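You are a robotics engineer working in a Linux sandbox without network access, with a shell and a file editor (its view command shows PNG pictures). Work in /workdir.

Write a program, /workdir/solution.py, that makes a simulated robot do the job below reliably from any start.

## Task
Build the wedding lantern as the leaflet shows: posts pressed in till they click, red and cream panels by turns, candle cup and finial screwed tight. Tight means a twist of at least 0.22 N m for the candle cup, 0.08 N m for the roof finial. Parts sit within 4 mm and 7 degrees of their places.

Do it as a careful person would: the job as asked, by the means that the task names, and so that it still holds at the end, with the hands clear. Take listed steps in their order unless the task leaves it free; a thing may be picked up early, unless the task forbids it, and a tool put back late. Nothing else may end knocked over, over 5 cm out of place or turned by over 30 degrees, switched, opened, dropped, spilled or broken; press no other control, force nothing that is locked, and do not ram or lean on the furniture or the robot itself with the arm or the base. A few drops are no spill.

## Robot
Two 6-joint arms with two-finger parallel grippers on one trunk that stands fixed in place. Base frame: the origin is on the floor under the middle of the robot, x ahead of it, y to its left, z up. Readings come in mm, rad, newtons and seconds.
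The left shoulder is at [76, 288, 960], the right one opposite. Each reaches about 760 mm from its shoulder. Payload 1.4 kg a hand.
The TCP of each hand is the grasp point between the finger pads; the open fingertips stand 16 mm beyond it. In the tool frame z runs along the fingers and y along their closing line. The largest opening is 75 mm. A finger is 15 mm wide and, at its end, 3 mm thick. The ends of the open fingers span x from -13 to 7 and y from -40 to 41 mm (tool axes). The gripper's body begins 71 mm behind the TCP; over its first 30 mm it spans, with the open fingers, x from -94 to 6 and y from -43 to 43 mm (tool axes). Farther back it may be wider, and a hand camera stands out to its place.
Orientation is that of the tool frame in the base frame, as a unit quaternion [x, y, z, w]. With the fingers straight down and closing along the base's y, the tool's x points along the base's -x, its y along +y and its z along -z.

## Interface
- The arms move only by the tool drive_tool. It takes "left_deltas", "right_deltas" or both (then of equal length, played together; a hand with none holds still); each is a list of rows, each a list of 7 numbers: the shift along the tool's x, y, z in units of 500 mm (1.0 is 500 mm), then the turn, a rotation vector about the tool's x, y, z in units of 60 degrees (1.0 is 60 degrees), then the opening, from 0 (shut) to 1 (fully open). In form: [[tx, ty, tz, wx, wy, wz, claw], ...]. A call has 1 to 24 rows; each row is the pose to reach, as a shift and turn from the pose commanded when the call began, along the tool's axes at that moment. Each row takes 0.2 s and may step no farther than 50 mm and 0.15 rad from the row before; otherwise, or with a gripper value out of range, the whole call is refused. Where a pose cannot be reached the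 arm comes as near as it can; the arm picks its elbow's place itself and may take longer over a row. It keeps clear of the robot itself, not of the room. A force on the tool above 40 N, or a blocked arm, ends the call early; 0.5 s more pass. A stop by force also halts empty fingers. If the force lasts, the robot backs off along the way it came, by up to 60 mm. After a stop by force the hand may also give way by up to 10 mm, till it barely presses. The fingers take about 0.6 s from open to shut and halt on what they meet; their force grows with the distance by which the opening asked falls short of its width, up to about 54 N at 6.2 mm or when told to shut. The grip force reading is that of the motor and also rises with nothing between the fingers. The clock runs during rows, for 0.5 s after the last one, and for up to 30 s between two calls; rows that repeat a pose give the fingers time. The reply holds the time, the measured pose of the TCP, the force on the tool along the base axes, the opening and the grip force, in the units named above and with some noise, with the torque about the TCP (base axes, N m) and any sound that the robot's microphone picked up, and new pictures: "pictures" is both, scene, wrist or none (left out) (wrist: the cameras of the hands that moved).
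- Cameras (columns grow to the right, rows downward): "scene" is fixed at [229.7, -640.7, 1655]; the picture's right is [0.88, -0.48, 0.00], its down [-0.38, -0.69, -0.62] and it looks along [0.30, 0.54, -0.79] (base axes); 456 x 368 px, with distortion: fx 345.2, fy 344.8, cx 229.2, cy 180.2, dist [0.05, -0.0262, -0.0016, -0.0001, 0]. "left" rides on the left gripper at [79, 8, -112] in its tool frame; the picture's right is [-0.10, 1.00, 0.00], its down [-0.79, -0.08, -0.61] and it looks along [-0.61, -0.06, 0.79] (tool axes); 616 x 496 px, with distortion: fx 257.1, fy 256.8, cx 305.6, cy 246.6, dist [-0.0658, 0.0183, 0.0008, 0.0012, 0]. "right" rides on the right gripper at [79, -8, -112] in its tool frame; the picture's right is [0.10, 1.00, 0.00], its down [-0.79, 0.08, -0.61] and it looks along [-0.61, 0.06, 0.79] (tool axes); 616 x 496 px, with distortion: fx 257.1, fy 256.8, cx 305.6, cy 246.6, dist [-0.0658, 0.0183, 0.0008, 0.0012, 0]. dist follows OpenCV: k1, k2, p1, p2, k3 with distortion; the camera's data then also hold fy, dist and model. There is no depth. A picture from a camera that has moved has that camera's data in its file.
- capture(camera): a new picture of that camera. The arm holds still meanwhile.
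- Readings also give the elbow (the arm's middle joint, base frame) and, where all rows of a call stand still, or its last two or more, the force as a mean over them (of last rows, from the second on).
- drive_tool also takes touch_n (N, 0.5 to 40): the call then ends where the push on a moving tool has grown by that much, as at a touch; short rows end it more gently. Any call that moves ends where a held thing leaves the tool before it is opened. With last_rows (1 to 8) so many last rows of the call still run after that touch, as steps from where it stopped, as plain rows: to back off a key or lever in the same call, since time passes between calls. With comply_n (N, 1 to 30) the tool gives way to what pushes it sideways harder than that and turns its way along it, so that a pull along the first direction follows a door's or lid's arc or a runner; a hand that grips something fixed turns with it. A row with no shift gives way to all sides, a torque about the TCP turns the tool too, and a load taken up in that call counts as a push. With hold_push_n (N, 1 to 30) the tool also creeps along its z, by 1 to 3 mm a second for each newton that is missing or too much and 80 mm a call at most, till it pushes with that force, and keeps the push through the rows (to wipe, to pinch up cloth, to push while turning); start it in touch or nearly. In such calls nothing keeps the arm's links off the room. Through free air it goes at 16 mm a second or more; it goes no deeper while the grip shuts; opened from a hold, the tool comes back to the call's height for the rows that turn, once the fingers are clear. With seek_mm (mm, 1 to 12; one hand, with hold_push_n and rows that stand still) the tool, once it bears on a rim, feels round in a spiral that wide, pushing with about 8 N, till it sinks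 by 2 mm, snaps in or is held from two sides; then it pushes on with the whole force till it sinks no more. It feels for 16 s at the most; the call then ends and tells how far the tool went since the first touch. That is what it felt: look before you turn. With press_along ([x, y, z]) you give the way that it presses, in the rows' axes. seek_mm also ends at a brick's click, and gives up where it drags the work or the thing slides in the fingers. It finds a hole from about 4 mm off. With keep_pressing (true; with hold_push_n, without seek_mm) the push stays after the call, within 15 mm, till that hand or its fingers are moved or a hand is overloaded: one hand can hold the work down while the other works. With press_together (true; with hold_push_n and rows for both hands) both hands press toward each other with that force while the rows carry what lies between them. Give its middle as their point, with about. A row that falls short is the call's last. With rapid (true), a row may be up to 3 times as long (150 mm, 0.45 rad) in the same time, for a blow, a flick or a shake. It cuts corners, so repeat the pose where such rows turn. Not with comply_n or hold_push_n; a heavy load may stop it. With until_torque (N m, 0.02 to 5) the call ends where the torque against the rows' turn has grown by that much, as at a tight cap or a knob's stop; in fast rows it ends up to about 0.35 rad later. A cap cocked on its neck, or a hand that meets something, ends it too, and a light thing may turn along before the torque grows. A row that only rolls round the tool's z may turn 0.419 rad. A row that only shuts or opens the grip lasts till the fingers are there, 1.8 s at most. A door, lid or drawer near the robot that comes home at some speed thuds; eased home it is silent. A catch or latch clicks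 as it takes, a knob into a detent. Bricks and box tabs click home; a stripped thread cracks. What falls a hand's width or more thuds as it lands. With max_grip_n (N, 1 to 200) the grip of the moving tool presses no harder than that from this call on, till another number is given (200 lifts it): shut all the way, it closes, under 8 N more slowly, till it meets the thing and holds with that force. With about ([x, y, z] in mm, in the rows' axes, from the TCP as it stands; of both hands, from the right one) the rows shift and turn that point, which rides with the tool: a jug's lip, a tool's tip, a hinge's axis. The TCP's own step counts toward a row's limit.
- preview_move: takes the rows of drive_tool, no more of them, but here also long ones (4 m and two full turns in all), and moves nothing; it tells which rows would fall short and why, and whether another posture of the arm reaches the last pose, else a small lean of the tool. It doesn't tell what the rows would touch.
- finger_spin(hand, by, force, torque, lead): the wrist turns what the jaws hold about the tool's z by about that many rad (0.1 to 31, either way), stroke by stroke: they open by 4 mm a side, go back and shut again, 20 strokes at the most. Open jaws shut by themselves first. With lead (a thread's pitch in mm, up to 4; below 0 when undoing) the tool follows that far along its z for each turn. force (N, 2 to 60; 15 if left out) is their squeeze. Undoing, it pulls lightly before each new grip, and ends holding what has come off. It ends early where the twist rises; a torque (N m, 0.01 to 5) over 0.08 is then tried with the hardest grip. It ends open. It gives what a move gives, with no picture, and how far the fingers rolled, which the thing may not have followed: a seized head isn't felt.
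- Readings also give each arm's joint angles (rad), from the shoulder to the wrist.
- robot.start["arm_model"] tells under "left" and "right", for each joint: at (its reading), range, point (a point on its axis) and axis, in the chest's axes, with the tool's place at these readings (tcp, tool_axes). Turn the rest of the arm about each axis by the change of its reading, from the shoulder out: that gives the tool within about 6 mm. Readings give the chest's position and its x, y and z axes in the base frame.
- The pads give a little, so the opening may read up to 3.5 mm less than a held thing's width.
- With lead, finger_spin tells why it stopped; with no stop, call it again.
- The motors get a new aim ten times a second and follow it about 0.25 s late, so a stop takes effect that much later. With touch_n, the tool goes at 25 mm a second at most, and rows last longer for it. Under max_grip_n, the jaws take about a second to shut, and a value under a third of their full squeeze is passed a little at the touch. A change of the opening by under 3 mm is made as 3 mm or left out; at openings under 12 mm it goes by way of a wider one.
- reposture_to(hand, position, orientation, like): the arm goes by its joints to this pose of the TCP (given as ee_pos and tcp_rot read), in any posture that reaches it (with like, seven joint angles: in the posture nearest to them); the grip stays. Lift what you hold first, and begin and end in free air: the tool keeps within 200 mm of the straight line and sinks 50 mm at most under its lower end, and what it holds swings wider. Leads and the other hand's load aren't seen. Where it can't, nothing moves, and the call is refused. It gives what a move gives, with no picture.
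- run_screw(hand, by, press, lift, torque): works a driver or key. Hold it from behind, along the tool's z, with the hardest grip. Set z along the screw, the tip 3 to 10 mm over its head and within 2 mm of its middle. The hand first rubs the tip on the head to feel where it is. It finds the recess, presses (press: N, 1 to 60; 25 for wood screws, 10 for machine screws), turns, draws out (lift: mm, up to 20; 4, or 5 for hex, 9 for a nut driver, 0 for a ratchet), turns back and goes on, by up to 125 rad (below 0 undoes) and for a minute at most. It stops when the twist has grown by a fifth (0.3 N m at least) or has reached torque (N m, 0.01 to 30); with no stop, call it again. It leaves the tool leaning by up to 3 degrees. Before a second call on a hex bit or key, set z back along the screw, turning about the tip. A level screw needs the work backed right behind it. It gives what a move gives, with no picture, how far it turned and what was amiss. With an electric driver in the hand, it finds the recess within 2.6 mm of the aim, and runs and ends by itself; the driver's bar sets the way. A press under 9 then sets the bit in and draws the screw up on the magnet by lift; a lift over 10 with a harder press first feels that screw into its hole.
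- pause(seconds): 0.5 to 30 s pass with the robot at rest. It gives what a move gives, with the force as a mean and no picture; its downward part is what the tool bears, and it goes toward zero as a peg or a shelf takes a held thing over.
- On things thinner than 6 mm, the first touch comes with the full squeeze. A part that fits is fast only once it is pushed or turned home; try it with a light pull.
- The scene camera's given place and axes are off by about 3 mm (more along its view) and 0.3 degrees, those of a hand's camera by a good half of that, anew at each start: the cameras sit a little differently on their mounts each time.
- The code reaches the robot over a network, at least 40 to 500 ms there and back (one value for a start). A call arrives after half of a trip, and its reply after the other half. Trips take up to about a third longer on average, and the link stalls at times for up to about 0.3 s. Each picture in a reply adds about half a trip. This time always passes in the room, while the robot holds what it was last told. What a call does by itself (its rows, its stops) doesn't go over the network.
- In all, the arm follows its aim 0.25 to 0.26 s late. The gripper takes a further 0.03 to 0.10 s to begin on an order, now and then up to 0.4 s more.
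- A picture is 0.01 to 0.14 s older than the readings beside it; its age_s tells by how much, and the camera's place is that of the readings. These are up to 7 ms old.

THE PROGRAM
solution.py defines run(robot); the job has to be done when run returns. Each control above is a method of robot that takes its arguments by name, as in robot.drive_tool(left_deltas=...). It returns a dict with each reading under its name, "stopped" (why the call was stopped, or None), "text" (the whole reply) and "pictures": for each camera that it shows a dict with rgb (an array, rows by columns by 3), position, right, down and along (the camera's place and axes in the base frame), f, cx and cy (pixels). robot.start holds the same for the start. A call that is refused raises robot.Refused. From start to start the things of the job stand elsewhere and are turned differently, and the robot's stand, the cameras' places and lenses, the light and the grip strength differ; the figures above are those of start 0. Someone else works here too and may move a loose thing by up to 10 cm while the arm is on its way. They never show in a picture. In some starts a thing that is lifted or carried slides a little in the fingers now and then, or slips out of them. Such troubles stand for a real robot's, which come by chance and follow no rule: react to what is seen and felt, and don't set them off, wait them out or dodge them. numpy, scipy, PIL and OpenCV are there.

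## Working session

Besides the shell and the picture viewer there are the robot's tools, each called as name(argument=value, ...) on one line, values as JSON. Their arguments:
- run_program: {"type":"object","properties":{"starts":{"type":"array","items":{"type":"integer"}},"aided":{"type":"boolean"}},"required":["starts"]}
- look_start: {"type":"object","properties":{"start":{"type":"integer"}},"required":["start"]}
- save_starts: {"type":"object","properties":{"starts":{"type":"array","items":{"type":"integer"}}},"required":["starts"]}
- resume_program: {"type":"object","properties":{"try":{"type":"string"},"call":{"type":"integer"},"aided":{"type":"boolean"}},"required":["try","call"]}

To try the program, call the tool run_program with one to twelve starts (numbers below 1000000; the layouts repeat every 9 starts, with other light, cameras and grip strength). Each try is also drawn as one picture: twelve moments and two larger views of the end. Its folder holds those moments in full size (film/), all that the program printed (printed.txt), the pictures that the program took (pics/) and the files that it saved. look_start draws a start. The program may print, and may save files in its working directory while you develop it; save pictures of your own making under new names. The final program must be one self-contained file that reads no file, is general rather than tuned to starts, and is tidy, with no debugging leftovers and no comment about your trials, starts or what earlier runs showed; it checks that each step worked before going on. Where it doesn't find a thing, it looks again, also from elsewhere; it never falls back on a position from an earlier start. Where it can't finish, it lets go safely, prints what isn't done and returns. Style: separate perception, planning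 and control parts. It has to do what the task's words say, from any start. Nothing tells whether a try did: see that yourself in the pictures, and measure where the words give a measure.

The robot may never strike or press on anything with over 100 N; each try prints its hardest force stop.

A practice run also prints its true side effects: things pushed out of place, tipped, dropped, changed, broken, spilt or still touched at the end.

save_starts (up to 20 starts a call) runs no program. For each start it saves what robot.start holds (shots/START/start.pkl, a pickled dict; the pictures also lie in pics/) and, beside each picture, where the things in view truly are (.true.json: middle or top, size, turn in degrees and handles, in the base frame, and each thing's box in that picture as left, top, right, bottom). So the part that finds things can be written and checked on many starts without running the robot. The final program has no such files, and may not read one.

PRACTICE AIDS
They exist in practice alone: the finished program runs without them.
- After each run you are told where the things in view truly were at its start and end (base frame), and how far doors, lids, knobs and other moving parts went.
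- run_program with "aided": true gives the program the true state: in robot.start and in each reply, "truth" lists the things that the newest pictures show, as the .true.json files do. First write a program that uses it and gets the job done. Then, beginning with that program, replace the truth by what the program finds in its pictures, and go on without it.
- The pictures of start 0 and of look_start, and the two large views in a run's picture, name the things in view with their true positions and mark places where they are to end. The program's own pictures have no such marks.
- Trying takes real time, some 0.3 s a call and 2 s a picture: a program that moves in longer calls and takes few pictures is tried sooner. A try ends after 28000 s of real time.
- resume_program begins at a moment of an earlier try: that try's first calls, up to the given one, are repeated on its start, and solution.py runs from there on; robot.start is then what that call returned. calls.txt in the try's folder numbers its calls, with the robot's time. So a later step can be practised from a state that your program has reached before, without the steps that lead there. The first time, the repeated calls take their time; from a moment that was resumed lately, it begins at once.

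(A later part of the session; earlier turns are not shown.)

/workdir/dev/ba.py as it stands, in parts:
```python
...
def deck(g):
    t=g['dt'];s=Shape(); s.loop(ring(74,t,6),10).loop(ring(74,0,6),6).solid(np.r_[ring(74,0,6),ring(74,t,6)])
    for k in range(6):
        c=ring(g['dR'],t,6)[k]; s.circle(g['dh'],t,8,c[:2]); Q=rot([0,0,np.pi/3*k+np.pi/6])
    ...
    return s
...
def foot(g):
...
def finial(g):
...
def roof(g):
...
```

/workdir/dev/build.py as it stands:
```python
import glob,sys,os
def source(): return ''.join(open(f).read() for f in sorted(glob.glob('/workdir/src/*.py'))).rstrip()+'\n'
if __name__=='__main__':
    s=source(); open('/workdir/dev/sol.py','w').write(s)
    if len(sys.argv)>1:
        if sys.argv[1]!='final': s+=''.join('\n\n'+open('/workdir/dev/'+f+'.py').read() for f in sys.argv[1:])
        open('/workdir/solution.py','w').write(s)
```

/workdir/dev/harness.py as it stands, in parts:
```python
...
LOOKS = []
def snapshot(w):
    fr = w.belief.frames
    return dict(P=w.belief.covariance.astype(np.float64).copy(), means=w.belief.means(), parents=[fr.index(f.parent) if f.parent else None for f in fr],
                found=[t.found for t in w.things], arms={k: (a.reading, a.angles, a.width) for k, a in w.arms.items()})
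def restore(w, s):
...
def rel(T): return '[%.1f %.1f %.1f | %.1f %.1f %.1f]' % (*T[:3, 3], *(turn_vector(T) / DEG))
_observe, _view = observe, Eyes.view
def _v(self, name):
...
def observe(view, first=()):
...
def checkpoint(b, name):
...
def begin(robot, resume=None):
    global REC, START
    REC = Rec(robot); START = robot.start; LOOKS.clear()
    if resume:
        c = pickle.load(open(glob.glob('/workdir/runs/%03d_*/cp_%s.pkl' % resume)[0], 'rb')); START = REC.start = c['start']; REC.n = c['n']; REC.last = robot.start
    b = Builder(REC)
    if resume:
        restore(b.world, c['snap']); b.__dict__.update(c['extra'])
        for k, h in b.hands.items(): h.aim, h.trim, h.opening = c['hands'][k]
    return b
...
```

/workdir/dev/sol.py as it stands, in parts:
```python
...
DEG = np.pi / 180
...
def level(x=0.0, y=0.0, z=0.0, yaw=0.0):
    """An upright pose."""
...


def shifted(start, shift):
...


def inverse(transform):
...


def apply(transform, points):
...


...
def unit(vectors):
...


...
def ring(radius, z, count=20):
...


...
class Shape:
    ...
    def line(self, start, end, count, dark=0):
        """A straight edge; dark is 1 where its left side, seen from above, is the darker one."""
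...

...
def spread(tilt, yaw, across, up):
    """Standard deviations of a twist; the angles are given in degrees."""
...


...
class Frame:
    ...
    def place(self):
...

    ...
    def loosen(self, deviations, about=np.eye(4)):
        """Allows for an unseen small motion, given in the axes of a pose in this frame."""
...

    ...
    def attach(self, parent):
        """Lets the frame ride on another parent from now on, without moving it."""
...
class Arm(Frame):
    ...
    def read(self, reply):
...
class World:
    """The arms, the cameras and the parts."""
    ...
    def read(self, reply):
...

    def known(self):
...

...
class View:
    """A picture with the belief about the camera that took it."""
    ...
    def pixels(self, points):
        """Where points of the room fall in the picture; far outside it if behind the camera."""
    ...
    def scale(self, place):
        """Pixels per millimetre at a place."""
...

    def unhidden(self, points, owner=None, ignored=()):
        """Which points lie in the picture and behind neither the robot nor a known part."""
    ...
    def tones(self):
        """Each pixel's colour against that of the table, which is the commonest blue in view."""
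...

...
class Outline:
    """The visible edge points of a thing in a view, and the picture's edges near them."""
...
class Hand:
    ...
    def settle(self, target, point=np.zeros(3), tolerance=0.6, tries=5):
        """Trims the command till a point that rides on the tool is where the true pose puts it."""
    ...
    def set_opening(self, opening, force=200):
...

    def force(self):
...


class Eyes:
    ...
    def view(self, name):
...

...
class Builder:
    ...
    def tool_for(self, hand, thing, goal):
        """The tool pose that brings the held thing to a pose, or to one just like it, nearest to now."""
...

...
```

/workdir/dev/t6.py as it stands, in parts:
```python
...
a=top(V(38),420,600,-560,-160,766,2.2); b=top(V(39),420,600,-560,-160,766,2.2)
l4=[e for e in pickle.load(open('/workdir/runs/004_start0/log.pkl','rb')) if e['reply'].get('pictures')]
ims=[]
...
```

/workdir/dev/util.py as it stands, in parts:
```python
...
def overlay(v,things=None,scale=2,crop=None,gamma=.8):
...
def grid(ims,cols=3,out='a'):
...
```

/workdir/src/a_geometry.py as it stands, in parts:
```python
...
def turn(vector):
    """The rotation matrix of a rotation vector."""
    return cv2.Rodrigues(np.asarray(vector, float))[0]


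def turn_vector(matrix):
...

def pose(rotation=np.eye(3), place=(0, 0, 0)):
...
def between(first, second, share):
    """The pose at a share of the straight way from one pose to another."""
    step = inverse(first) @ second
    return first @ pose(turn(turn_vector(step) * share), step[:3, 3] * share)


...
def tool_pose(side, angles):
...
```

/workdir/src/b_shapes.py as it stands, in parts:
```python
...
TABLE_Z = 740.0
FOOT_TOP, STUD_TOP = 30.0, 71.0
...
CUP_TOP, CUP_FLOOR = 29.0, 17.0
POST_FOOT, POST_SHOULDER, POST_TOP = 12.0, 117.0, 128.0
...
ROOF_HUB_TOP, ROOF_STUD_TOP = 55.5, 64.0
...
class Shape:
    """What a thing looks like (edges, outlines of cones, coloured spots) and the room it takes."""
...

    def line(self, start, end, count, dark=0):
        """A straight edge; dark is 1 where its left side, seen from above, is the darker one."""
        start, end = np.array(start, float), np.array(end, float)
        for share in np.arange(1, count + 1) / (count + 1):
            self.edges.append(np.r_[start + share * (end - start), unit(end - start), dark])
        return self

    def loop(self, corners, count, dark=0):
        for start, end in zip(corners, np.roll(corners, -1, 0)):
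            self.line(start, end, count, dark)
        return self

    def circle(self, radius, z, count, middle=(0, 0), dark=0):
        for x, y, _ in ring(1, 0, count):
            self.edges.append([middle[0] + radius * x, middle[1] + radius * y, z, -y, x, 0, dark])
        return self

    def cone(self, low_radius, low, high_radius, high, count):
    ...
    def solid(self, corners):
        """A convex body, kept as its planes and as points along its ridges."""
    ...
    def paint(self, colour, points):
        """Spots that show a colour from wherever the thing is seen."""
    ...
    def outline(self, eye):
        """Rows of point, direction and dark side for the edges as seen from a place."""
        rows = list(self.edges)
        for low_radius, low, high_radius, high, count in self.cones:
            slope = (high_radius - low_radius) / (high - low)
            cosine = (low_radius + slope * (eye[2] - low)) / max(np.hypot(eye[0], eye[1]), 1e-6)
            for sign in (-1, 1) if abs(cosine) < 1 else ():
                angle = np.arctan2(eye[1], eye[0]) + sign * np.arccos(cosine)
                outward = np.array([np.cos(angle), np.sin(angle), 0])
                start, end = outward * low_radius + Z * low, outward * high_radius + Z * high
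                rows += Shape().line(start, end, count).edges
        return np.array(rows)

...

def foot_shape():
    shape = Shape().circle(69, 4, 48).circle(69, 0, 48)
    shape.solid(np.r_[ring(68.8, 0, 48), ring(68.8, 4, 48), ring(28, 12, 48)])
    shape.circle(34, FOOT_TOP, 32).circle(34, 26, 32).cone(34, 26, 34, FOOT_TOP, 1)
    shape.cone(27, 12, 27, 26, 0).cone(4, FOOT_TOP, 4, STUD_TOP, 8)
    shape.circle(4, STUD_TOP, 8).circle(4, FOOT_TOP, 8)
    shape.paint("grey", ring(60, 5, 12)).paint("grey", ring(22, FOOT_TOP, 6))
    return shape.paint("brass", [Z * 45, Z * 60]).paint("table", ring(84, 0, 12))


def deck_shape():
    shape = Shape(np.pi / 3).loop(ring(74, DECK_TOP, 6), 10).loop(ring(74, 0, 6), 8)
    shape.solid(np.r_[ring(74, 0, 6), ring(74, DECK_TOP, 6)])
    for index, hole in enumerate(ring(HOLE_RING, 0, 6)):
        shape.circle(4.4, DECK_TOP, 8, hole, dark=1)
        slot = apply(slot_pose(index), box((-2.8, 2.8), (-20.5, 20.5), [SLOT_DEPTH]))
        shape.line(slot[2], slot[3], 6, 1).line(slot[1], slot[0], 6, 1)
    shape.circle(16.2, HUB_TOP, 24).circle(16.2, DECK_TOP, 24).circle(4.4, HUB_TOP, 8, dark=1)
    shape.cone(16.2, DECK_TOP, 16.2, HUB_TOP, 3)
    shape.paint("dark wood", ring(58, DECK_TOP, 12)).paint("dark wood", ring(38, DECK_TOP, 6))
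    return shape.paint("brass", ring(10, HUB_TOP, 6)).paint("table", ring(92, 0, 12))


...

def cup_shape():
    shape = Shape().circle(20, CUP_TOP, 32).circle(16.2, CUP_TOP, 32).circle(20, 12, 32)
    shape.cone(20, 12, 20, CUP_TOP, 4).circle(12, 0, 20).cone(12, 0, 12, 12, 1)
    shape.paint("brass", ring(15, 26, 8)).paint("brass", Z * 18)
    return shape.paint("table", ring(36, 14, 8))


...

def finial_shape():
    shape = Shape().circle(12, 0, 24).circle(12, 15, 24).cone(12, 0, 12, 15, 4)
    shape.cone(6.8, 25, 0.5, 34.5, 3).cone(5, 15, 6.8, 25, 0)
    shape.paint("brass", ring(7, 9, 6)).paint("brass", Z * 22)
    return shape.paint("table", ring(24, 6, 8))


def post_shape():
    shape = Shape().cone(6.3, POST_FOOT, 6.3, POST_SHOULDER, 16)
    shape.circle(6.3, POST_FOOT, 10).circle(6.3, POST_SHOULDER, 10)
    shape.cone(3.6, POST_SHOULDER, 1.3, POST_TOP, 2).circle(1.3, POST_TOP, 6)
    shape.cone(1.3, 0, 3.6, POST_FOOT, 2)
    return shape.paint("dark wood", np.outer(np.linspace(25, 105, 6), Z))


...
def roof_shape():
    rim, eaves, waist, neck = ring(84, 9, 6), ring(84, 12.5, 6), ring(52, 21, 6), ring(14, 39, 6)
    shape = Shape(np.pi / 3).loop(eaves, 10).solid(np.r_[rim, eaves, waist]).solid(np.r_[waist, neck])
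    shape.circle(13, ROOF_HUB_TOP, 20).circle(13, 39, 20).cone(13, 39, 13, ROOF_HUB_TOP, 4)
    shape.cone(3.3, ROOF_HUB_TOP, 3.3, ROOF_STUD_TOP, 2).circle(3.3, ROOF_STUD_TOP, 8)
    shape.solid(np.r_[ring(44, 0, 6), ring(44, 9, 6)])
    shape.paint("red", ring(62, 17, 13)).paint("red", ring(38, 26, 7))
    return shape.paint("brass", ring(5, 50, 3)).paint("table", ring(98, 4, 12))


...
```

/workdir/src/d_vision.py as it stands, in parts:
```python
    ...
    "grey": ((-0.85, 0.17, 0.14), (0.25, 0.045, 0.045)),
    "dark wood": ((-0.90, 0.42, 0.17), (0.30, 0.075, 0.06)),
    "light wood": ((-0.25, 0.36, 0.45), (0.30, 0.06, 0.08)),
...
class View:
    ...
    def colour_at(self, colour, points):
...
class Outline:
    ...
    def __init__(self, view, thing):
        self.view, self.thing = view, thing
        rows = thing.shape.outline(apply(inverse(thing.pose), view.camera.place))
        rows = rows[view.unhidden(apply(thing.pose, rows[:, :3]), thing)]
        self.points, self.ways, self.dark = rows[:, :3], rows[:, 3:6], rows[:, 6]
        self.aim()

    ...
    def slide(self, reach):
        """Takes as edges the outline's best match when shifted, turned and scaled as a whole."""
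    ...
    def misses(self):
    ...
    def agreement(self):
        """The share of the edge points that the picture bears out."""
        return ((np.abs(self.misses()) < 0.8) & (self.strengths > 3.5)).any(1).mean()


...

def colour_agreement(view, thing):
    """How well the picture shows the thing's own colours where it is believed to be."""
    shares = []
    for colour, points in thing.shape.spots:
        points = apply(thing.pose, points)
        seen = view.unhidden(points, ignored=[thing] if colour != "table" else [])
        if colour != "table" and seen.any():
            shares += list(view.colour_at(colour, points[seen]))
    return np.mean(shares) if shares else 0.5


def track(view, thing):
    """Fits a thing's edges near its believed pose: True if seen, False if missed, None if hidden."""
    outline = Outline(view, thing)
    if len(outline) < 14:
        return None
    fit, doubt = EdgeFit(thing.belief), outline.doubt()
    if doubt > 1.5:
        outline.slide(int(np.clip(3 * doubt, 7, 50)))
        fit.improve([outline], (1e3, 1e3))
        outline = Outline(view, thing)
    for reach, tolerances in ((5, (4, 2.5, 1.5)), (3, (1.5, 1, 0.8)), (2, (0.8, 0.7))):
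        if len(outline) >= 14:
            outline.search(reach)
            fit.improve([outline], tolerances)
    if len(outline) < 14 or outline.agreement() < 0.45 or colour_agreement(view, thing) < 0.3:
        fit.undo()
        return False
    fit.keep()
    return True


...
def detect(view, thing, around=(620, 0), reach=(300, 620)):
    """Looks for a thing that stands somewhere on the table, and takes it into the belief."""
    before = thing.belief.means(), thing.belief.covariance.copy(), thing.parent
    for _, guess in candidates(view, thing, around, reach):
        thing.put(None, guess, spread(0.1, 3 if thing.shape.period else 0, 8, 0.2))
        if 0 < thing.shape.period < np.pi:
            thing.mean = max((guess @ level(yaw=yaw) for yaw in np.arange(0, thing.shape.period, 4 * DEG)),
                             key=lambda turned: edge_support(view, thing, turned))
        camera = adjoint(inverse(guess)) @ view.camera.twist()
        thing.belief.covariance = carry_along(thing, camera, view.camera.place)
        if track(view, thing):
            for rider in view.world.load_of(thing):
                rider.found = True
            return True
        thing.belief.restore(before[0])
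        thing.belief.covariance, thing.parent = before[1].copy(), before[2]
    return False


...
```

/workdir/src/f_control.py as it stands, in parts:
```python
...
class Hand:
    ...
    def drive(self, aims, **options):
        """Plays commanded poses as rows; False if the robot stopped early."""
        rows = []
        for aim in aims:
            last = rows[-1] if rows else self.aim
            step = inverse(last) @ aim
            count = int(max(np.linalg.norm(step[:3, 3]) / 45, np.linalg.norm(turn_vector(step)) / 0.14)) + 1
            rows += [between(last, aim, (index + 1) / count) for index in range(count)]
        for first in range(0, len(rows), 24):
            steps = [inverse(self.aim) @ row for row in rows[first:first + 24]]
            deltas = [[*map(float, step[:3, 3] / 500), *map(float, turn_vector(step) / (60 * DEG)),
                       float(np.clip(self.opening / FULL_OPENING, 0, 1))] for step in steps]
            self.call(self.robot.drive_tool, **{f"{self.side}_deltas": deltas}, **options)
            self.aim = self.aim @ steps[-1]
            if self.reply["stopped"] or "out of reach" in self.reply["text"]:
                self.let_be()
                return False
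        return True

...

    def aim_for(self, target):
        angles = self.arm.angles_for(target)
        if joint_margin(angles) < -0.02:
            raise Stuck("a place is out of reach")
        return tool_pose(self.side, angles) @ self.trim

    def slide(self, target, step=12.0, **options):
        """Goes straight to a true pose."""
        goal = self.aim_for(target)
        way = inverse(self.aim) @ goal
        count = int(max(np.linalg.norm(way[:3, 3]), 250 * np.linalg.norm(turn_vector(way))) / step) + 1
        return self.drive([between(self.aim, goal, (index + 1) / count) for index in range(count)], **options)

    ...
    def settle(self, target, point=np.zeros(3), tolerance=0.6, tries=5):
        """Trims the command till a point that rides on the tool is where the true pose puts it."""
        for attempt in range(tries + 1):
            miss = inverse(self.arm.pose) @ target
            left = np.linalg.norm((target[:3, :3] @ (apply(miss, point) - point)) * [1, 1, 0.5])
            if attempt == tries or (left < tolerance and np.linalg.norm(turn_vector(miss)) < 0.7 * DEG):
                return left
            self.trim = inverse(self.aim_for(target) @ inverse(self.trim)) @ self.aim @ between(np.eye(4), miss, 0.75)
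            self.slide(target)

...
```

```bash
cd /workdir/dev; cat >> util.py <<'EOF'
import glob
_h=open('/workdir/dev/harness.py').read(); exec(_h[_h.index('def snapshot'):_h.index('_observe, _view')])
def load(run):
    d=glob.glob('/workdir/runs/%03d_*'%run) if isinstance(run,int) else [run]
    L=pickle.load(open(d[0]+'/log.pkl','rb')); L['w']=World(L['start']); L['by']={l['n']:l for l in L['looks']}; L['dir']=d[0]; return L
def at(L,n,redo=True):
    l=L['by'][n]; w=L['w']; restore(w,l['snap']); w.belief.covariance=w.belief.covariance.astype(float); v=View(w,l['name'],l['pic'])
    v.first=[t for nm in l.get('first',[]) for t in w.things if t.name==nm]
    if redo: v.seen=observe(v,v.first)
    elif 'after' in l: w.belief.restore(l['after'])
    return v
def label(im,s): cv2.putText(im,str(s),(3,14),0,.5,(0,255,255),1); return im
EOF
cat > show.py <<'EOF'
from util import *
import argparse
a=argparse.ArgumentParser(); a.add_argument('run',type=int); a.add_argument('n',nargs='+',type=int); a.add_argument('-c',type=int,default=2); a.add_argument('-s',type=float,default=1.25); a.add_argument('-k',type=int,nargs=4); a.add_argument('-r',action='store_true'); a.add_argument('-p',action='store_true'); a.add_argument('-z'); a.add_argument('-w',type=int,default=100); a.add_argument('-g',type=float,default=.8)
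a=a.parse_args(); L=load(a.run); ims=[]
for n in a.n:
    v=at(L,n,a.r)
    if a.r: print(n,{t.name:s for t,s in v.seen.items() if s is not None})
    if a.p: Outline.__len__=lambda s:0
    im=overlay(v,scale=a.s,gamma=a.g); k=a.k
    if a.z:
        nm,_,z=a.z.partition('@'); t=[t for t in v.world.things if t.name.startswith(nm)][0]; c=v.pixels(apply(t.pose,t.shape.middle if not z else Z*float(z)))
        if v.name!='scene': c=np.array([615,495])-c
        k=np.maximum([c[0]-a.w,c[1]-a.w,c[0]+a.w,c[1]+a.w],0)
    if k is not None: x0,y0,x1,y1=(np.array(k)*a.s).astype(int); im=im[y0:y1,x0:x1].copy()
    ims.append(label(im,n))
grid(ims,a.c)
EOF
python3 show.py 6 6 11 17 38
python3 - <<'EOF'
import pickle,numpy as np
from util import *
L=load(6); np.set_printoptions(precision=1)
for i,(k,a,r) in enumerate(L['calls'][15:38]):
    if k=='drive_tool': print(i+16,len(a['left_deltas']),np.array(a['left_deltas'][-1][:6])*([500]*3+[60]*3),r['left_ee_pos'],np.delete(r['left_joint angles'],2)*1000,r['left_wrist_force'])
    else: print(i+16,r['truth'][0])
EOF
```

```text
16 23 [-159.4 -162.2   83.3   -2.2   -0.2   -4.2] [590.4, -75.2, 866.4] [ 644. 1086.  808.  431. 1719.  136.] [-9.2, 6.7, -2.8]
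17 {'name': 'lantern deck', 'centre': [596.0, -64.0, 834.0], 'size': [148.0, 128.0, 33.0], 'yaw': -92.0, 'tilt': 2, 'foot_top_z': [815.0, 853.0]}
18 1 [6.6 1.6 5.  0.6 0.1 0. ] [592.7, -74.3, 862.3] [ 641. 1084.  834.  394. 1714.  133.] [6.6, -6.1, -0.3]
19 1 [-2.4 -1.5  0.4  0.1 -0.5 -0. ] [593.7, -76.9, 861.2] [ 642. 1093.  827.  389. 1712.  136.] [8.3, -6.0, -2.3]
20 1 [-1.9 -0.  -1.4  0.  -0.3  0. ] [593.5, -76.7, 861.4] [ 642. 1093.  826.  393. 1714.  134.] [-0.2, -0.4, -3.2]
21 1 [-2.  -0.1 -1.1  0.  -0.3  0. ] [592.6, -76.7, 863.5] [ 644. 1084.  833.  391. 1716.  134.] [10.6, -7.7, -2.6]
22 1 [-1.3  0.2  0.5  0.1 -0.2 -0. ] [593.6, -76.6, 866.2] [ 642. 1087.  817.  403. 1714.  134.] [-4.4, 3.3, -1.9]
23 1 [ 0.6 -0.2  1.4  0.1 -0.2 -0. ] [593.7, -76.7, 862.2] [ 642. 1089.  829.  389. 1716.  133.] [9.8, -8.0, -3.2]
24 1 [-1.5 -0.1 -0.8  0.1 -0.1 -0. ] [593.6, -76.6, 863.8] [ 641. 1086.  833.  387. 1710.  134.] [9.5, -6.6, -3.1]
25 {'name': 'lantern deck', 'centre': [598.0, -67.0, 828.0], 'size': [148.0, 128.0, 33.0], 'yaw': -93.0, 'tilt': 1, 'foot_top_z': [811.0, 846.0]}
26 1 [-2.9  1.5 -0.8 -0.1 -0.3 -0. ] [595.8, -77.3, 867.8] [ 641. 1087.  817.  393. 1710.  133.] [8.1, -6.0, -2.5]
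27 1 [ 0.5  0.8  0.2 -0.1  0.   0. ] [595.3, -75.7, 866.2] [ 639. 1084.  827.  389. 1710.  133.] [8.3, -5.8, -4.0]
28 1 [-0.9 -0.2  0.1 -0.1 -0.2  0. ] [596.4, -77.0, 868.8] [ 639. 1086.  815.  391. 1710.  133.] [-4.4, 3.8, -1.7]
29 1 [ 1.3  0.4  0.5 -0.2  0.1  0.1] [594.8, -75.6, 864.1] [ 641. 1086.  831.  384. 1716.  127.] [0.5, 0.8, -2.8]
30 1 [-2.2 -0.1 -0.7  0.1 -0.1 -0.2] [596.4, -76.1, 867.5] [ 639. 1086.  822.  389. 1710.  129.] [-1.6, 1.1, -3.0]
31 1 [ 0.4 -0.2  0.1 -0.1  0.  -0. ] [596.5, -76.0, 867.3] [ 639. 1086.  822.  389. 1710.  129.] [-1.9, 1.1, -3.0]
32 1 [ 0.3 -0.3 -0.1 -0.1  0.  -0. ] [595.7, -77.4, 868.6] [ 642. 1087.  813.  396. 1717.  133.] [-8.9, 7.1, -2.5]
33 1 [ 2.3 -0.   1.9 -0.   0.   0. ] [595.5, -76.5, 866.3] [ 641. 1089.  819.  391. 1719.  133.] [-0.6, 0.6, -1.3]
34 1 [ 1.5 -0.   1.3 -0.   0.   0. ] [595.6, -76.2, 863.6] [ 641. 1091.  824.  386. 1719.  133.] [-2.7, 2.4, -2.2]
35 1 [ 1.5 -0.   1.3 -0.   0.   0. ] [595.7, -76.1, 860.6] [ 641. 1094.  829.  379. 1719.  131.] [-4.1, 3.0, -2.6]
36 1 [ 1.5 -0.   1.3 -0.   0.   0. ] [595.3, -76.4, 858.6] [ 641. 1094.  838.  370. 1719.  133.] [1.3, -0.6, -1.7]
37 1 [ 1.5 -0.   1.3 -0.   0.   0. ] [595.6, -77.0, 856.8] [ 642. 1098.  836.  365. 1719.  133.] [9.2, -5.6, -2.7]
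38 {'name': 'lantern deck', 'centre': [600.0, -66.0, 822.0], 'size': [148.0, 128.0, 33.0], 'yaw': -93.0, 'tilt': 0, 'foot_top_z': [804.0, 839.0]}
```

View /workdir/view/a.png

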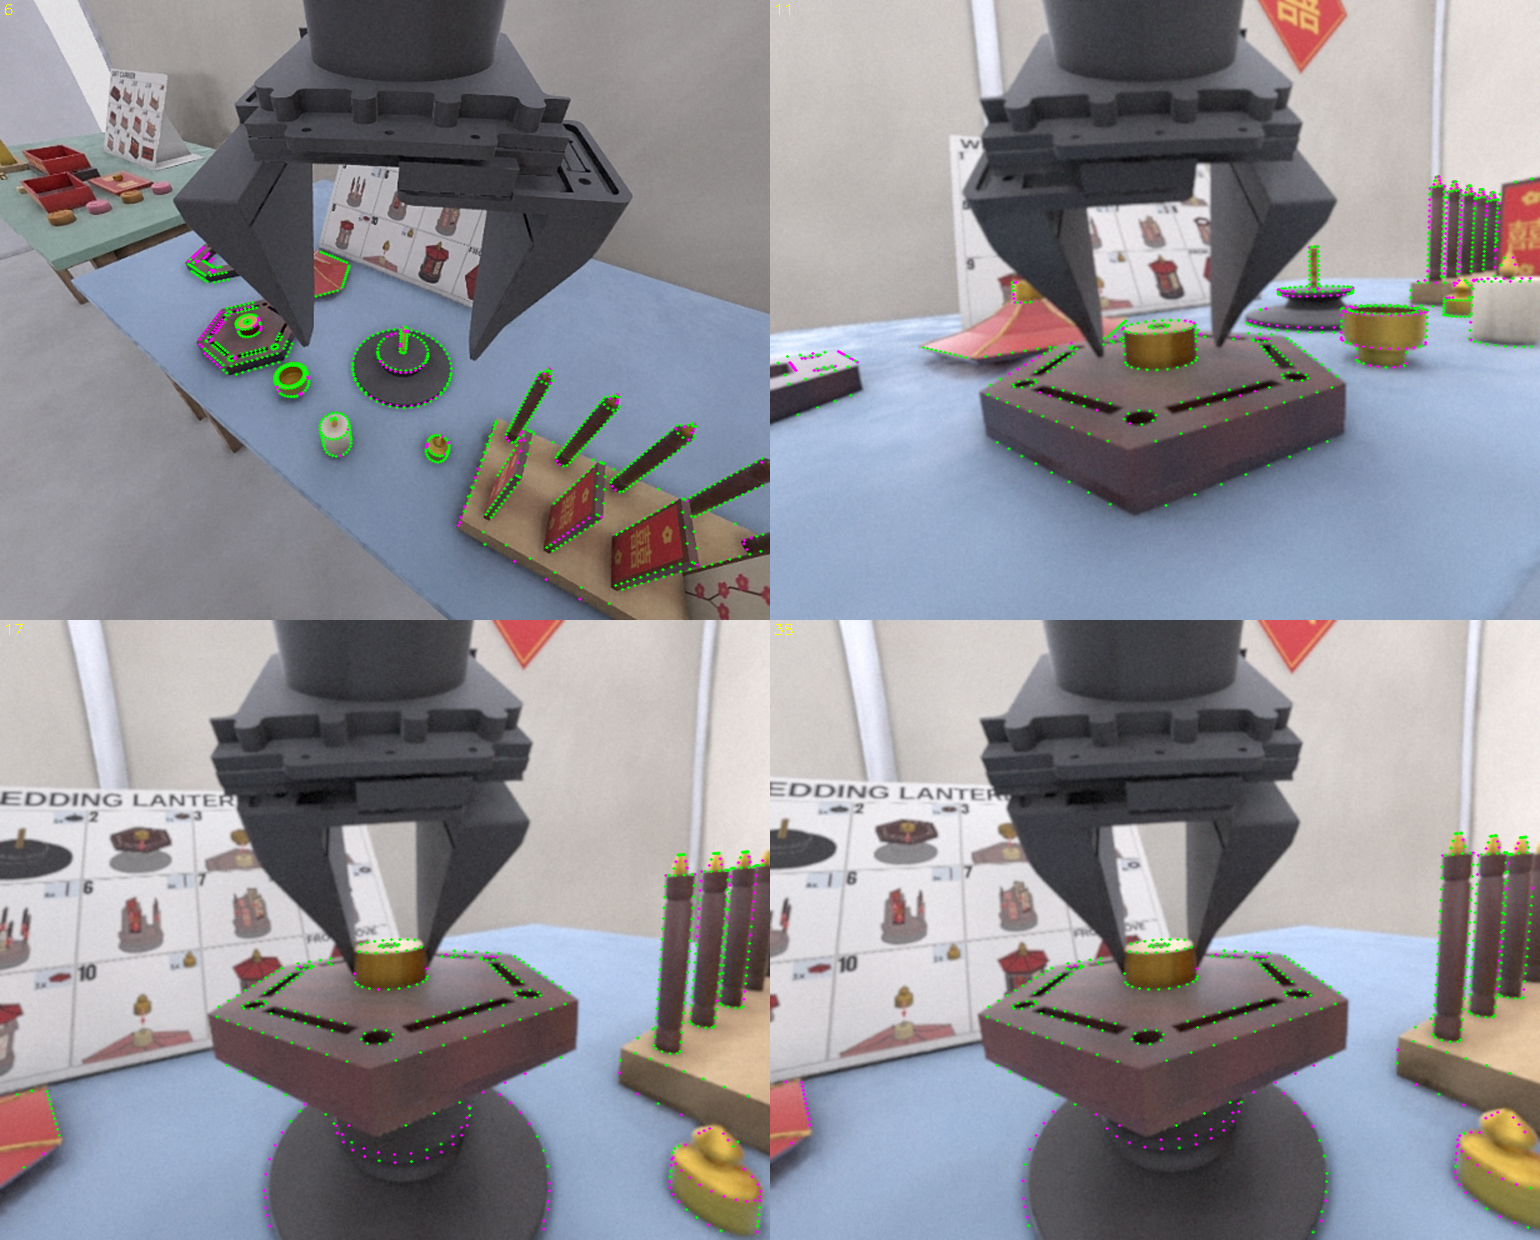

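```bash
cd /workdir/dev; cat >> util.py <<'EOF'
def rect(v,T,w,z0,z1,s=8,step=5,g=.6):
    e=apply(inverse(T),v.camera.place); d=unit(np.r_[-e[:2],0]); e=np.cross(d,Z)
    a=np.arange(-w,w,1/s); z=np.arange(z1,z0,-1/s); P=apply(T,a[None,:,None]*e+z[:,None,None]*Z)
    im=cv2.remap(v.rgb,v.pixels(P).astype(np.float32),None,cv2.INTER_CUBIC)[...,::-1]; im=(255*(np.clip(im,0,255)/255.)**g).astype(np.uint8).copy()
    for k in range(int(np.ceil(z0/step)*step),int(z1),step):
        y=int((z1-k)*s); cv2.line(im,(0,y),(10,y),(0,255,255)); cv2.putText(im,str(k),(12,y+4),0,.35,(0,0,255))
    for k in range(-int(w/step)*step,int(w),step):
        x=int((k+w)*s); cv2.line(im,(x,im.shape[0]-10),(x,im.shape[0]),(0,255,255)); cv2.line(im,(x,0),(x,8),(0,255,255))
    return im
EOF
cat > t.py <<'EOF'
from util import *
L=load(6); ims=[]
v=at(L,38,False); w=v.world
for t in (w.posts[0],): ims+= [rect(v,t.pose,14,85,135),rect(v,t.pose,14,0,50)]
ims.append(rect(v,w.finial.pose,20,-10,40))
v=at(L,11,False); ims+= [rect(v,w.cup.pose,25,-10,40),rect(v,w.finial.pose,20,-10,40)]
a=np.hstack(ims)
b=np.hstack([rect(v,w.foot.pose,75,-5,75,5),rect(v,w.roof.pose,90,-10,70,5)])
grid([a,b],1)
S={}
for l in L['looks']:
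    v=at(L,l['n'],False)
    for t in w.known():
        if v.scale(t.place)<.55: continue
        for c,P in t.shape.spots:
            P=apply(t.pose,P); k=v.unhidden(P,ignored=[t] if c!='table' else [])
            uv=np.round(v.pixels(P[k])).astype(int); S.setdefault((c,t.name.split()[0] if c!='table' else ''),[]).extend(v.tones[uv[:,1],uv[:,0]])
np.set_printoptions(precision=2)
for k,x in sorted(S.items()):
    x=np.array(x)
    if len(x): print(k,len(x),np.median(x,0),(np.percentile(x,84,0)-np.percentile(x,16,0))/2)
EOF
python3 t.py
```

```text
('brass', 'candle') 36 [-0.73  0.37  0.97] [0.41 0.16 0.36]
('brass', 'deck') 42 [0.05 0.26 0.34] [0.22 0.06 0.22]
('brass', 'finial') 46 [-0.6   0.36  1.07] [0.22 0.05 0.07]
('brass', 'foot') 8 [-0.73  0.44  0.93] [0.23 0.05 0.09]
('brass', 'roof') 6 [-0.61  0.44  1.11] [0.22 0.05 0.09]
('dark wood', 'crown') 11 [0.01 0.2  0.13] [0.4  0.04 0.02]
('dark wood', 'deck') 120 [-0.6   0.35  0.16] [0.85 0.15 0.05]
('dark wood', 'post') 85 [-1.18  0.47  0.22] [0.21 0.07 0.07]
('grey', 'foot') 75 [-0.75  0.16  0.13] [0.32 0.03 0.02]
('light wood', 'rack') 23 [-0.11  0.33  0.44] [0.15 0.01 0.02]
('red', 'red') 30 [-0.72  1.12  0.21] [0.26 0.38 0.13]
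('red', 'roof') 47 [-0.17  0.7   0.15] [0.21 0.25 0.05]
('table', '') 203 [-0.02  0.01  0.01] [0.15 0.03 0.01]
('white', 'candle') 32 [0.   0.19 0.25] [0.11 0.01 0.01]
('white', 'cream') 3 [-0.28  0.41  0.25] [0.17 0.12 0.04]
```

View /workdir/view/a.png

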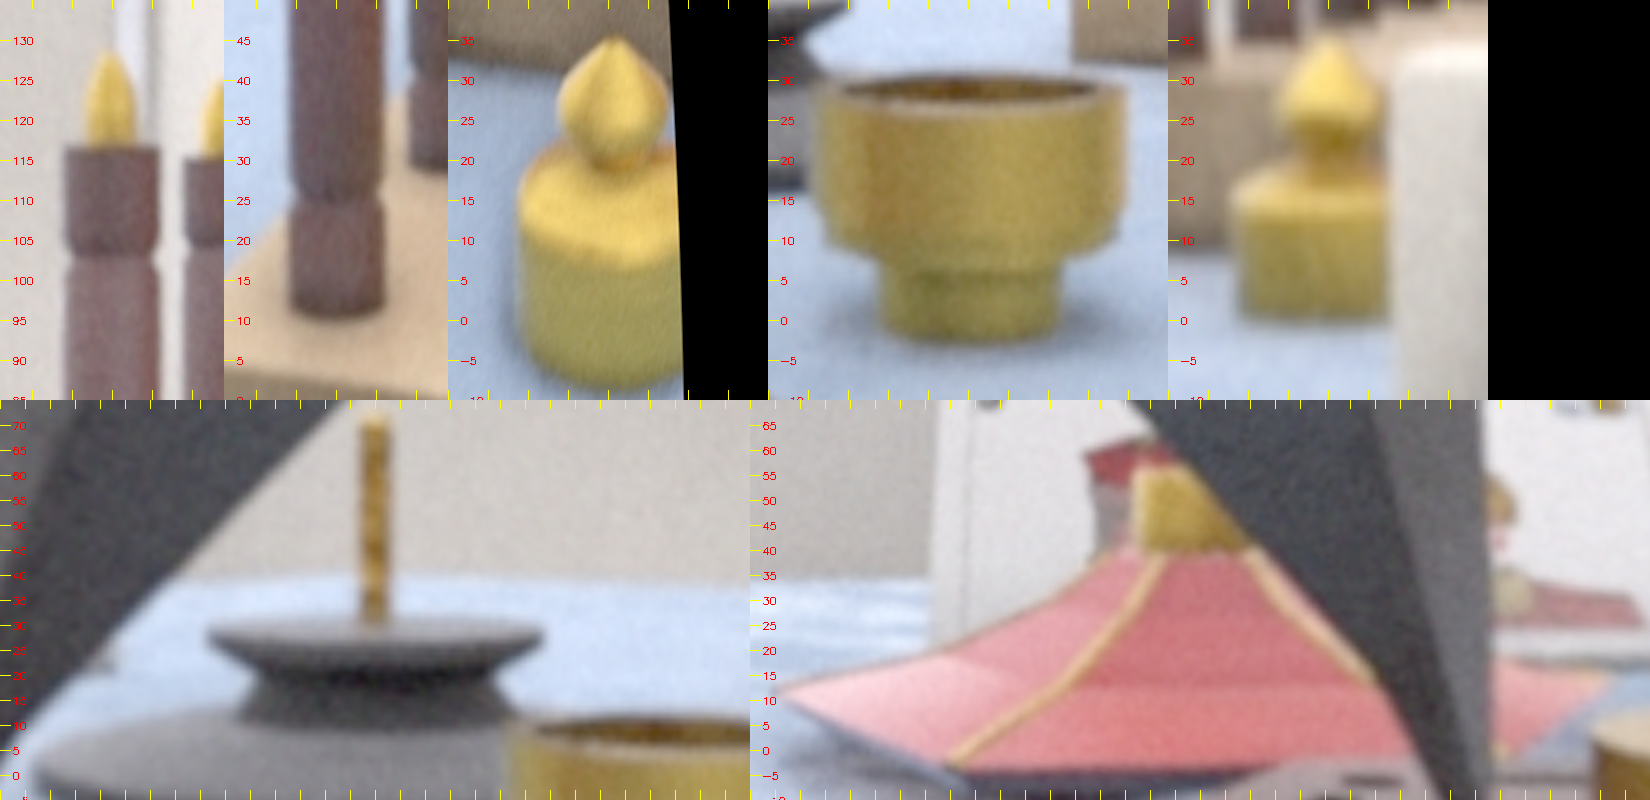

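```bash
cd /workdir; python3 - <<'EOF'
s=open('src/b_shapes.py').read()
def rep(a,b):
    global s
    assert a in s,a
    s=s.replace(a,b)
rep('''    def line(self, start, end, count, dark=0):
        """A straight edge; dark is 1 where its left side, seen from above, is the darker one."""''','''    def line(self, start, end, count, dark=False, faint=False):
        """A straight edge. Dark: its left side, seen from above, is the darker. Faint: it may not show."""''')
rep("unit(end - start), dark])","unit(end - start), dark, faint])")
rep("def loop(self, corners, count, dark=0):","def loop(self, corners, count, **kind):")
rep("self.line(start, end, count, dark)","self.line(start, end, count, **kind)")
rep("middle=(0, 0), dark=0):","middle=(0, 0), dark=False, faint=False):")
rep("z, -y, x, 0, dark])","z, -y, x, 0, dark, faint])")
rep('Rows of point, direction and dark side for','Rows of point, direction, dark and faint for')
s=s.replace("dark=1","dark=True").replace("6, 1).line(slot[1], slot[0], 6, 1)","6, dark=True).line(slot[1], slot[0], 6, dark=True)")
a=s.index('def foot_shape'); b=s.index('def deck_shape')
s=s[:a]+'''def foot_shape():
    shape = Shape().circle(69, 4, 48).circle(69, 0, 48)
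    shape.solid(np.r_[ring(68.8, 0, 48), ring(68.8, 4, 48), ring(28, 12, 48)])
    shape.circle(34, FOOT_TOP, 32, faint=True).cone(23, 21, 34, FOOT_TOP, 0).cone(28, 12, 23, 21, 0)
    shape.cone(3.9, FOOT_TOP, 3.9, STUD_TOP, 8).circle(3.9, STUD_TOP, 8).circle(3.9, FOOT_TOP, 8)
    shape.paint("grey", ring(60, 5, 12)).paint("grey", ring(22, FOOT_TOP, 6))
    return shape.paint("brass", [Z * 45, Z * 60]).paint("table", ring(84, 0, 12))


'''+s[b:]
a=s.index('def cup_shape'); b=s.index('    shape.paint("brass", ring(15, 26')
s=s[:a]+'''def cup_shape():
    shape = Shape().circle(20, CUP_TOP, 32).circle(16.2, CUP_TOP, 32, faint=True).circle(18.7, 12, 32, faint=True)
    shape.cone(19.8, 17, 20, CUP_TOP, 4).cone(18.7, 12, 19.8, 17, 1).circle(11.7, 0, 20).cone(11.7, 0, 11.7, 12, 2)
'''+s[b:]
a=s.index('def finial_shape'); b=s.index('    shape.paint("brass", ring(7, 9')
s=s[:a]+'''def finial_shape():
    shape = Shape().circle(12, 0, 24).circle(12, 15, 24, faint=True).cone(12, 0, 12, 15, 5)
    shape.cone(12, 15, 4, 20, 0).cone(4, 20, 7, 26, 0).cone(7, 26, 5.6, 30, 1).cone(5.6, 30, 0.5, 35.5, 2)
'''+s[b:]
a=s.index('def post_shape'); b=s.index('    return shape.paint("dark wood", np.outer')
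s=s[:a]+'''def post_shape():
    shape = Shape().cone(6.1, POST_FOOT, 6.1, POST_SHOULDER, 16)
    shape.circle(6.1, POST_FOOT, 12).circle(6.1, POST_SHOULDER, 12)
    shape.cone(3.3, POST_SHOULDER, 2.9, 123, 1).cone(2.9, 123, 0.9, POST_TOP, 1).circle(0.8, POST_TOP, 6)
    shape.cone(1.3, 0, 3.6, POST_FOOT, 2)
'''+s[b:]
rep("circle(13, 39, 20).cone(13, 39, 13, ROOF_HUB_TOP, 4)","circle(13, 40, 20).cone(13, 40, 13, ROOF_HUB_TOP, 4)")
rep("ring(52, 21, 6), ring(14, 39, 6)","ring(46, 22, 6), ring(15, 40, 6)")
open('src/b_shapes.py','w').write(s)
s=open('src/d_vision.py').read()
rep("self.points, self.ways, self.dark = rows[:, :3], rows[:, 3:6], rows[:, 6]","self.points, self.ways, self.dark, self.faint = rows[:, :3], rows[:, 3:6], rows[:, 6], rows[:, 7] > 0")
rep("""        return ((np.abs(self.misses()) < 0.8) & (self.strengths > 3.5)).any(1).mean()""","""        met = ((np.abs(self.misses()) < 0.9) & (self.strengths > 3.5)).any(1)
        return met.sum() / max((met | ~self.faint).sum(), 1)""")
a=s.index('def colour_agreement'); b=s.index('def track')
s=s[:a]+'''def colour_share(view, thing, instead=None):
    """How well the picture shows a thing's own colours, or another one instead, where it is believed."""
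    shares = []
    for colour, points in thing.shape.spots:
        if colour != "table":
            points = apply(thing.pose, points)
            shares += list(view.colour_at(instead or colour, points[view.unhidden(points, ignored=[thing])]))
    return np.mean(shares) if shares else 0.0


'''+s[b:]
rep("outline.agreement() < 0.45 or colour_agreement(view, thing) < 0.3","outline.agreement() < 0.5 or colour_share(view, thing, \"table\") > 0.4")
rep("        if track(view, thing):\n","        if track(view, thing) and colour_share(view, thing) > 0.65:\n")
rep('''"dark wood": ((-0.90, 0.42, 0.17), (0.30, 0.075, 0.06)),''','''"dark wood": ((-0.90, 0.44, 0.18), (0.32, 0.085, 0.06)),''')
open('src/d_vision.py','w').write(s)
EOF
sed -i 's/colour_agreement/colour_share/' dev/util.py
cat > dev/x.py <<'EOF'
def script(robot):
    b = begin(robot, (6, 'hover')); w = b.world; h = b.hands['left']
    seat = lambda: level(*w.foot.place[:2], TABLE_Z + FOOT_TOP, 28 * DEG)
    def look(s=1):
        w.deck.loosen(spread(.5*s, 0.2, 0.3*s, 0.3*s)); b.eyes.look(h.side, w.deck, w.foot); print('   seen', rel(inverse(seat()) @ w.deck.pose))
    look()
    for off in ((0, 4), (0, 2.5), (-2.5, 0), (0, 1.5), (1.5, 0), (0, 0)):
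        T = b.tool_for(h, w.deck, seat() @ level(*off, 46)); h.slide(T); h.settle(T, w.deck.mean[:3, 3], 0.7, 3); print(off, rel(inverse(seat()) @ w.deck.pose))
        h.slide(shifted(T, -Z * 16), 3); print('  down', rel(inverse(seat()) @ w.deck.pose), h.force()); look()
    h.slide(shifted(T, -Z * 49), 5); print('  down', rel(inverse(seat()) @ w.deck.pose), h.force()); look()
    h.set_opening(50); w.deck.attach(w.foot); look(3)
    h.slide(shifted(h.arm.pose, Z * 40)); look()
    checkpoint(b, 'deck')
EOF
python3 dev/build.py harness x; cd dev; python3 show.py 6 17 38 -r; cat ../runs/006*/calls.txt | head -8
```

```text
17 {'deck': True, 'foot': True, 'rack': True, 'roof': True, 'finial': False, 'post 1': True, 'post 2': True, 'post 3': True}
38 {'deck': True, 'foot': True, 'rack': True, 'finial': False, 'post 1': True, 'post 2': True, 'post 3': True}
1 7.1 s drive_tool
2 9.3 s drive_tool
3 9.3 s capture
4 13.5 s drive_tool
5 16.5 s drive_tool
6 16.6 s capture
7 20.2 s drive_tool
8 24.2 s drive_tool
```

resume_program(try="006_start0", call=32)

```text
start 0: the program ran to its end; ended at 62 s after 16 calls; force stops 0; side effects: lant deck is still touched; picture: runs/007_start0/film.png
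truly, at the start (base frame, mm): lantern deck middle [533.0, 154.0, 756.0], turned -98.0 degrees; battery candle middle [460.0, -56.0, 768.0], turned -119.0 degrees; wedding panel middle [477.0, -225.0, 803.0], turned -90.0 degrees; blossom panel middle [476.0, -387.0, 803.0], turned -90.0 degrees; wedding panel middle [477.0, -279.0, 803.0], turned -90.0 degrees; blossom panel middle [476.0, -441.0, 803.0], turned -90.0 degrees; wedding panel middle [476.0, -333.0, 803.0], turned -90.0 degrees; blossom panel middle [475.0, -495.0, 803.0], turned -90.0 degrees; lantern crown middle [661.0, 361.0, 748.0], turned -98.0 degrees; lantern roof middle [696.0, 180.0, 772.0], turned -96.0 degrees; candle cup middle [493.0, 36.0, 754.0], turned -108.0 degrees; lantern post middle [548.0, -226.0, 818.0], turned -90.0 degrees; lantern post middle [548.0, -280.0, 818.0], turned -90.0 degrees; lantern post middle [547.0, -334.0, 818.0], turned -90.0 degrees; lantern post middle [547.0, -388.0, 818.0], turned -90.0 degrees; lantern post middle [547.0, -442.0, 818.0], turned -90.0 degrees
truly, at the end (base frame, mm): lantern deck middle [599.0, -68.0, 848.0], turned -93.0 degrees; battery candle middle [460.0, -56.0, 768.0], turned -119.0 degrees; wedding panel middle [477.0, -225.0, 803.0], turned -90.0 degrees; blossom panel middle [476.0, -387.0, 803.0], turned -90.0 degrees; wedding panel middle [477.0, -279.0, 803.0], turned -90.0 degrees; blossom panel middle [476.0, -441.0, 803.0], turned -90.0 degrees; wedding panel middle [476.0, -333.0, 803.0], turned -90.0 degrees; blossom panel middle [475.0, -495.0, 803.0], turned -90.0 degrees; lantern crown middle [661.0, 361.0, 748.0], turned -98.0 degrees; lantern roof middle [696.0, 180.0, 772.0], turned -96.0 degrees; candle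 cup middle [493.0, 36.0, 754.0], turned -108.0 degrees; lantern post middle [548.0, -226.0, 818.0], turned -90.0 degrees; lantern post middle [548.0, -280.0, 818.0], turned -90.0 degrees; lantern post middle [547.0, -334.0, 818.0], turned -90.0 degrees; lantern post middle [547.0, -388.0, 818.0], turned -90.0 degrees; lantern post middle [547.0, -442.0, 818.0], turned -90.0 degrees
  look #33 left deck True n199 a0.94 d[ 0.1 -0.1  0. ] foot True n36 a0.80 d[-0.6 -1.4 -2.7] seen 6 missed ['finial'] 0.3s
   seen [0.4 -0.0 49.3 | 0.0 -0.3 0.3]
(0, 4) [0.3 3.7 46.0 | -0.1 -0.1 -0.2]
  down [0.8 2.9 33.8 | -0.6 -0.2 -0.2] [ 0.6 -1.1 -1.2]
  look #37 left deck True n199 a0.94 d[ 0.1 -0.  -0. ] foot True n31 a0.44 d[0.2 1.4 0.2] seen 5 missed ['post 1', 'post 2'] 0.3s
   seen [0.1 1.8 33.6 | -0.7 -0.2 -0.4]
(0, 2.5) [-0.6 3.1 45.7 | 0.3 0.2 -0.0]
  down [0.4 1.7 30.8 | -0.1 0.1 -0.0] [-4.6  3.6 -0.9]
  look #43 left deck True n199 a0.94 d[-0.1  0.   0. ] foot True n26 a0.81 d[ 1.6 -0.1  0. ] seen 6 missed ['finial'] 0.3s
   seen [-0.9 2.4 30.7 | 0.1 0.3 0.0]
(-2.5, 0) [-2.8 0.2 45.0 | 0.1 0.1 -0.2]
  down [-1.4 1.0 26.0 | -0.0 0.1 -0.1] [ 0.9 -0.3 -1.4]
  look #46 left deck True n199 a0.92 d[ 0. -0. -0.] foot False n26 a0.54 d[-0.8 -0.5  0.2] seen 5 missed ['foot', 'finial'] 0.3s
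   seen [-0.4 1.1 25.8 | -0.0 0.0 0.1]
Traceback (most recent call last):
  File "solution.py", line 1383, in run
    try: script(robot)
         ~~~~~~^^^^^^^
  File "solution.py", line 1395, in script
    T = b.tool_for(h, w.deck, seat() @ level(*off, 46)); h.slide(T); h.settle(T, w.deck.mean[:3, 3], 0.7, 3); print(off, rel(inverse(seat()) @ w.deck.pose))
                                                                     ~~~~~~~~^^^^^^^^^^^^^^^^^^^^^^^^^^^^^^^
  File "solution.py", line 1217, in settle
    self.slide(target)
    ~~~~~~~~~~^^^^^^^^
  File "solution.py", line 1196, in slide
    return self.drive([between(self.aim, goal, (index + 1) / count) for index in range(count)], **options)
           ~~~~~~~~~~^^^^^^^^^^^^^^^^^^^^^^^^^^^^^^^^^^^^^^^^^^^^^^^^^^^^^^^^^^^^^^^^^^^^^^^^^^^^^^^^^^^^^
  File "solution.py", line 1174, in drive
    self.call(self.robot.drive_tool, **{f"{self.side}_deltas": deltas}, **options)
    ~~~~~~~~~^^^^^^^^^^^^^^^^^^^^^^^^^^^^^^^^^^^^^^^^^^^^^^^^^^^^^^^^^^^^^^^^^^^^^
  File "solution.py", line 1157, in call
    self.reply = control(**arguments)
                 ~~~~~~~^^^^^^^^^^^^^
  File "solution.py", line 1333, in g
    r = f(**a); s.n += 1; s.last = r
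Refused: 3.022150999402379 is not a number from -3 to 3
```

```bash
cd /workdir; python3 - <<'EOF'
s=open('src/f_control.py').read()
def rep(a,b):
    global s
    assert a in s,a
    s=s.replace(a,b)
rep("self.aim = self.aim @ steps[-1]","self.aim = rows[first:first + 24][-1]")
rep('''    def aim_for(self, target):''','''    def reading_for(self, target):''')
rep("return tool_pose(self.side, angles) @ self.trim","return tool_pose(self.side, angles)")
rep("goal = self.aim_for(target)","goal = self.reading_for(target) @ self.trim")
rep("self.trim = inverse(self.aim_for(target) @ inverse(self.trim)) @ self.aim @ between(np.eye(4), miss, 0.75)","self.trim = self.trim @ between(np.eye(4), miss, 0.7)")
rep('''        for attempt in range(tries + 1):
            miss''','''        self.slide(target)
        for attempt in range(tries + 1):
            miss''')
open('src/f_control.py','w').write(s)
s=open('src/a_geometry.py').read()
rep('''    step = inverse(first) @ second
    return first @ pose(turn(turn_vector(step) * share), step[:3, 3] * share)''','''    rotation = turn(turn_vector(first)) @ turn(turn_vector(inverse(first) @ second) * share)
    return pose(rotation, first[:3, 3] + (second - first)[:3, 3] * share)''')
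rep("    return cv2.Rodrigues(np.asarray(vector, float))[0]","    return cv2.Rodrigues(np.asarray(vector, float))[0]")
open('src/a_geometry.py','w').write(s)
EOF
python3 dev/build.py harness x; cd dev; python3 show.py 7 33 37 43 46 -k 120 240 500 496 -s 2.2 -g .6
```

```text
(no output)
```

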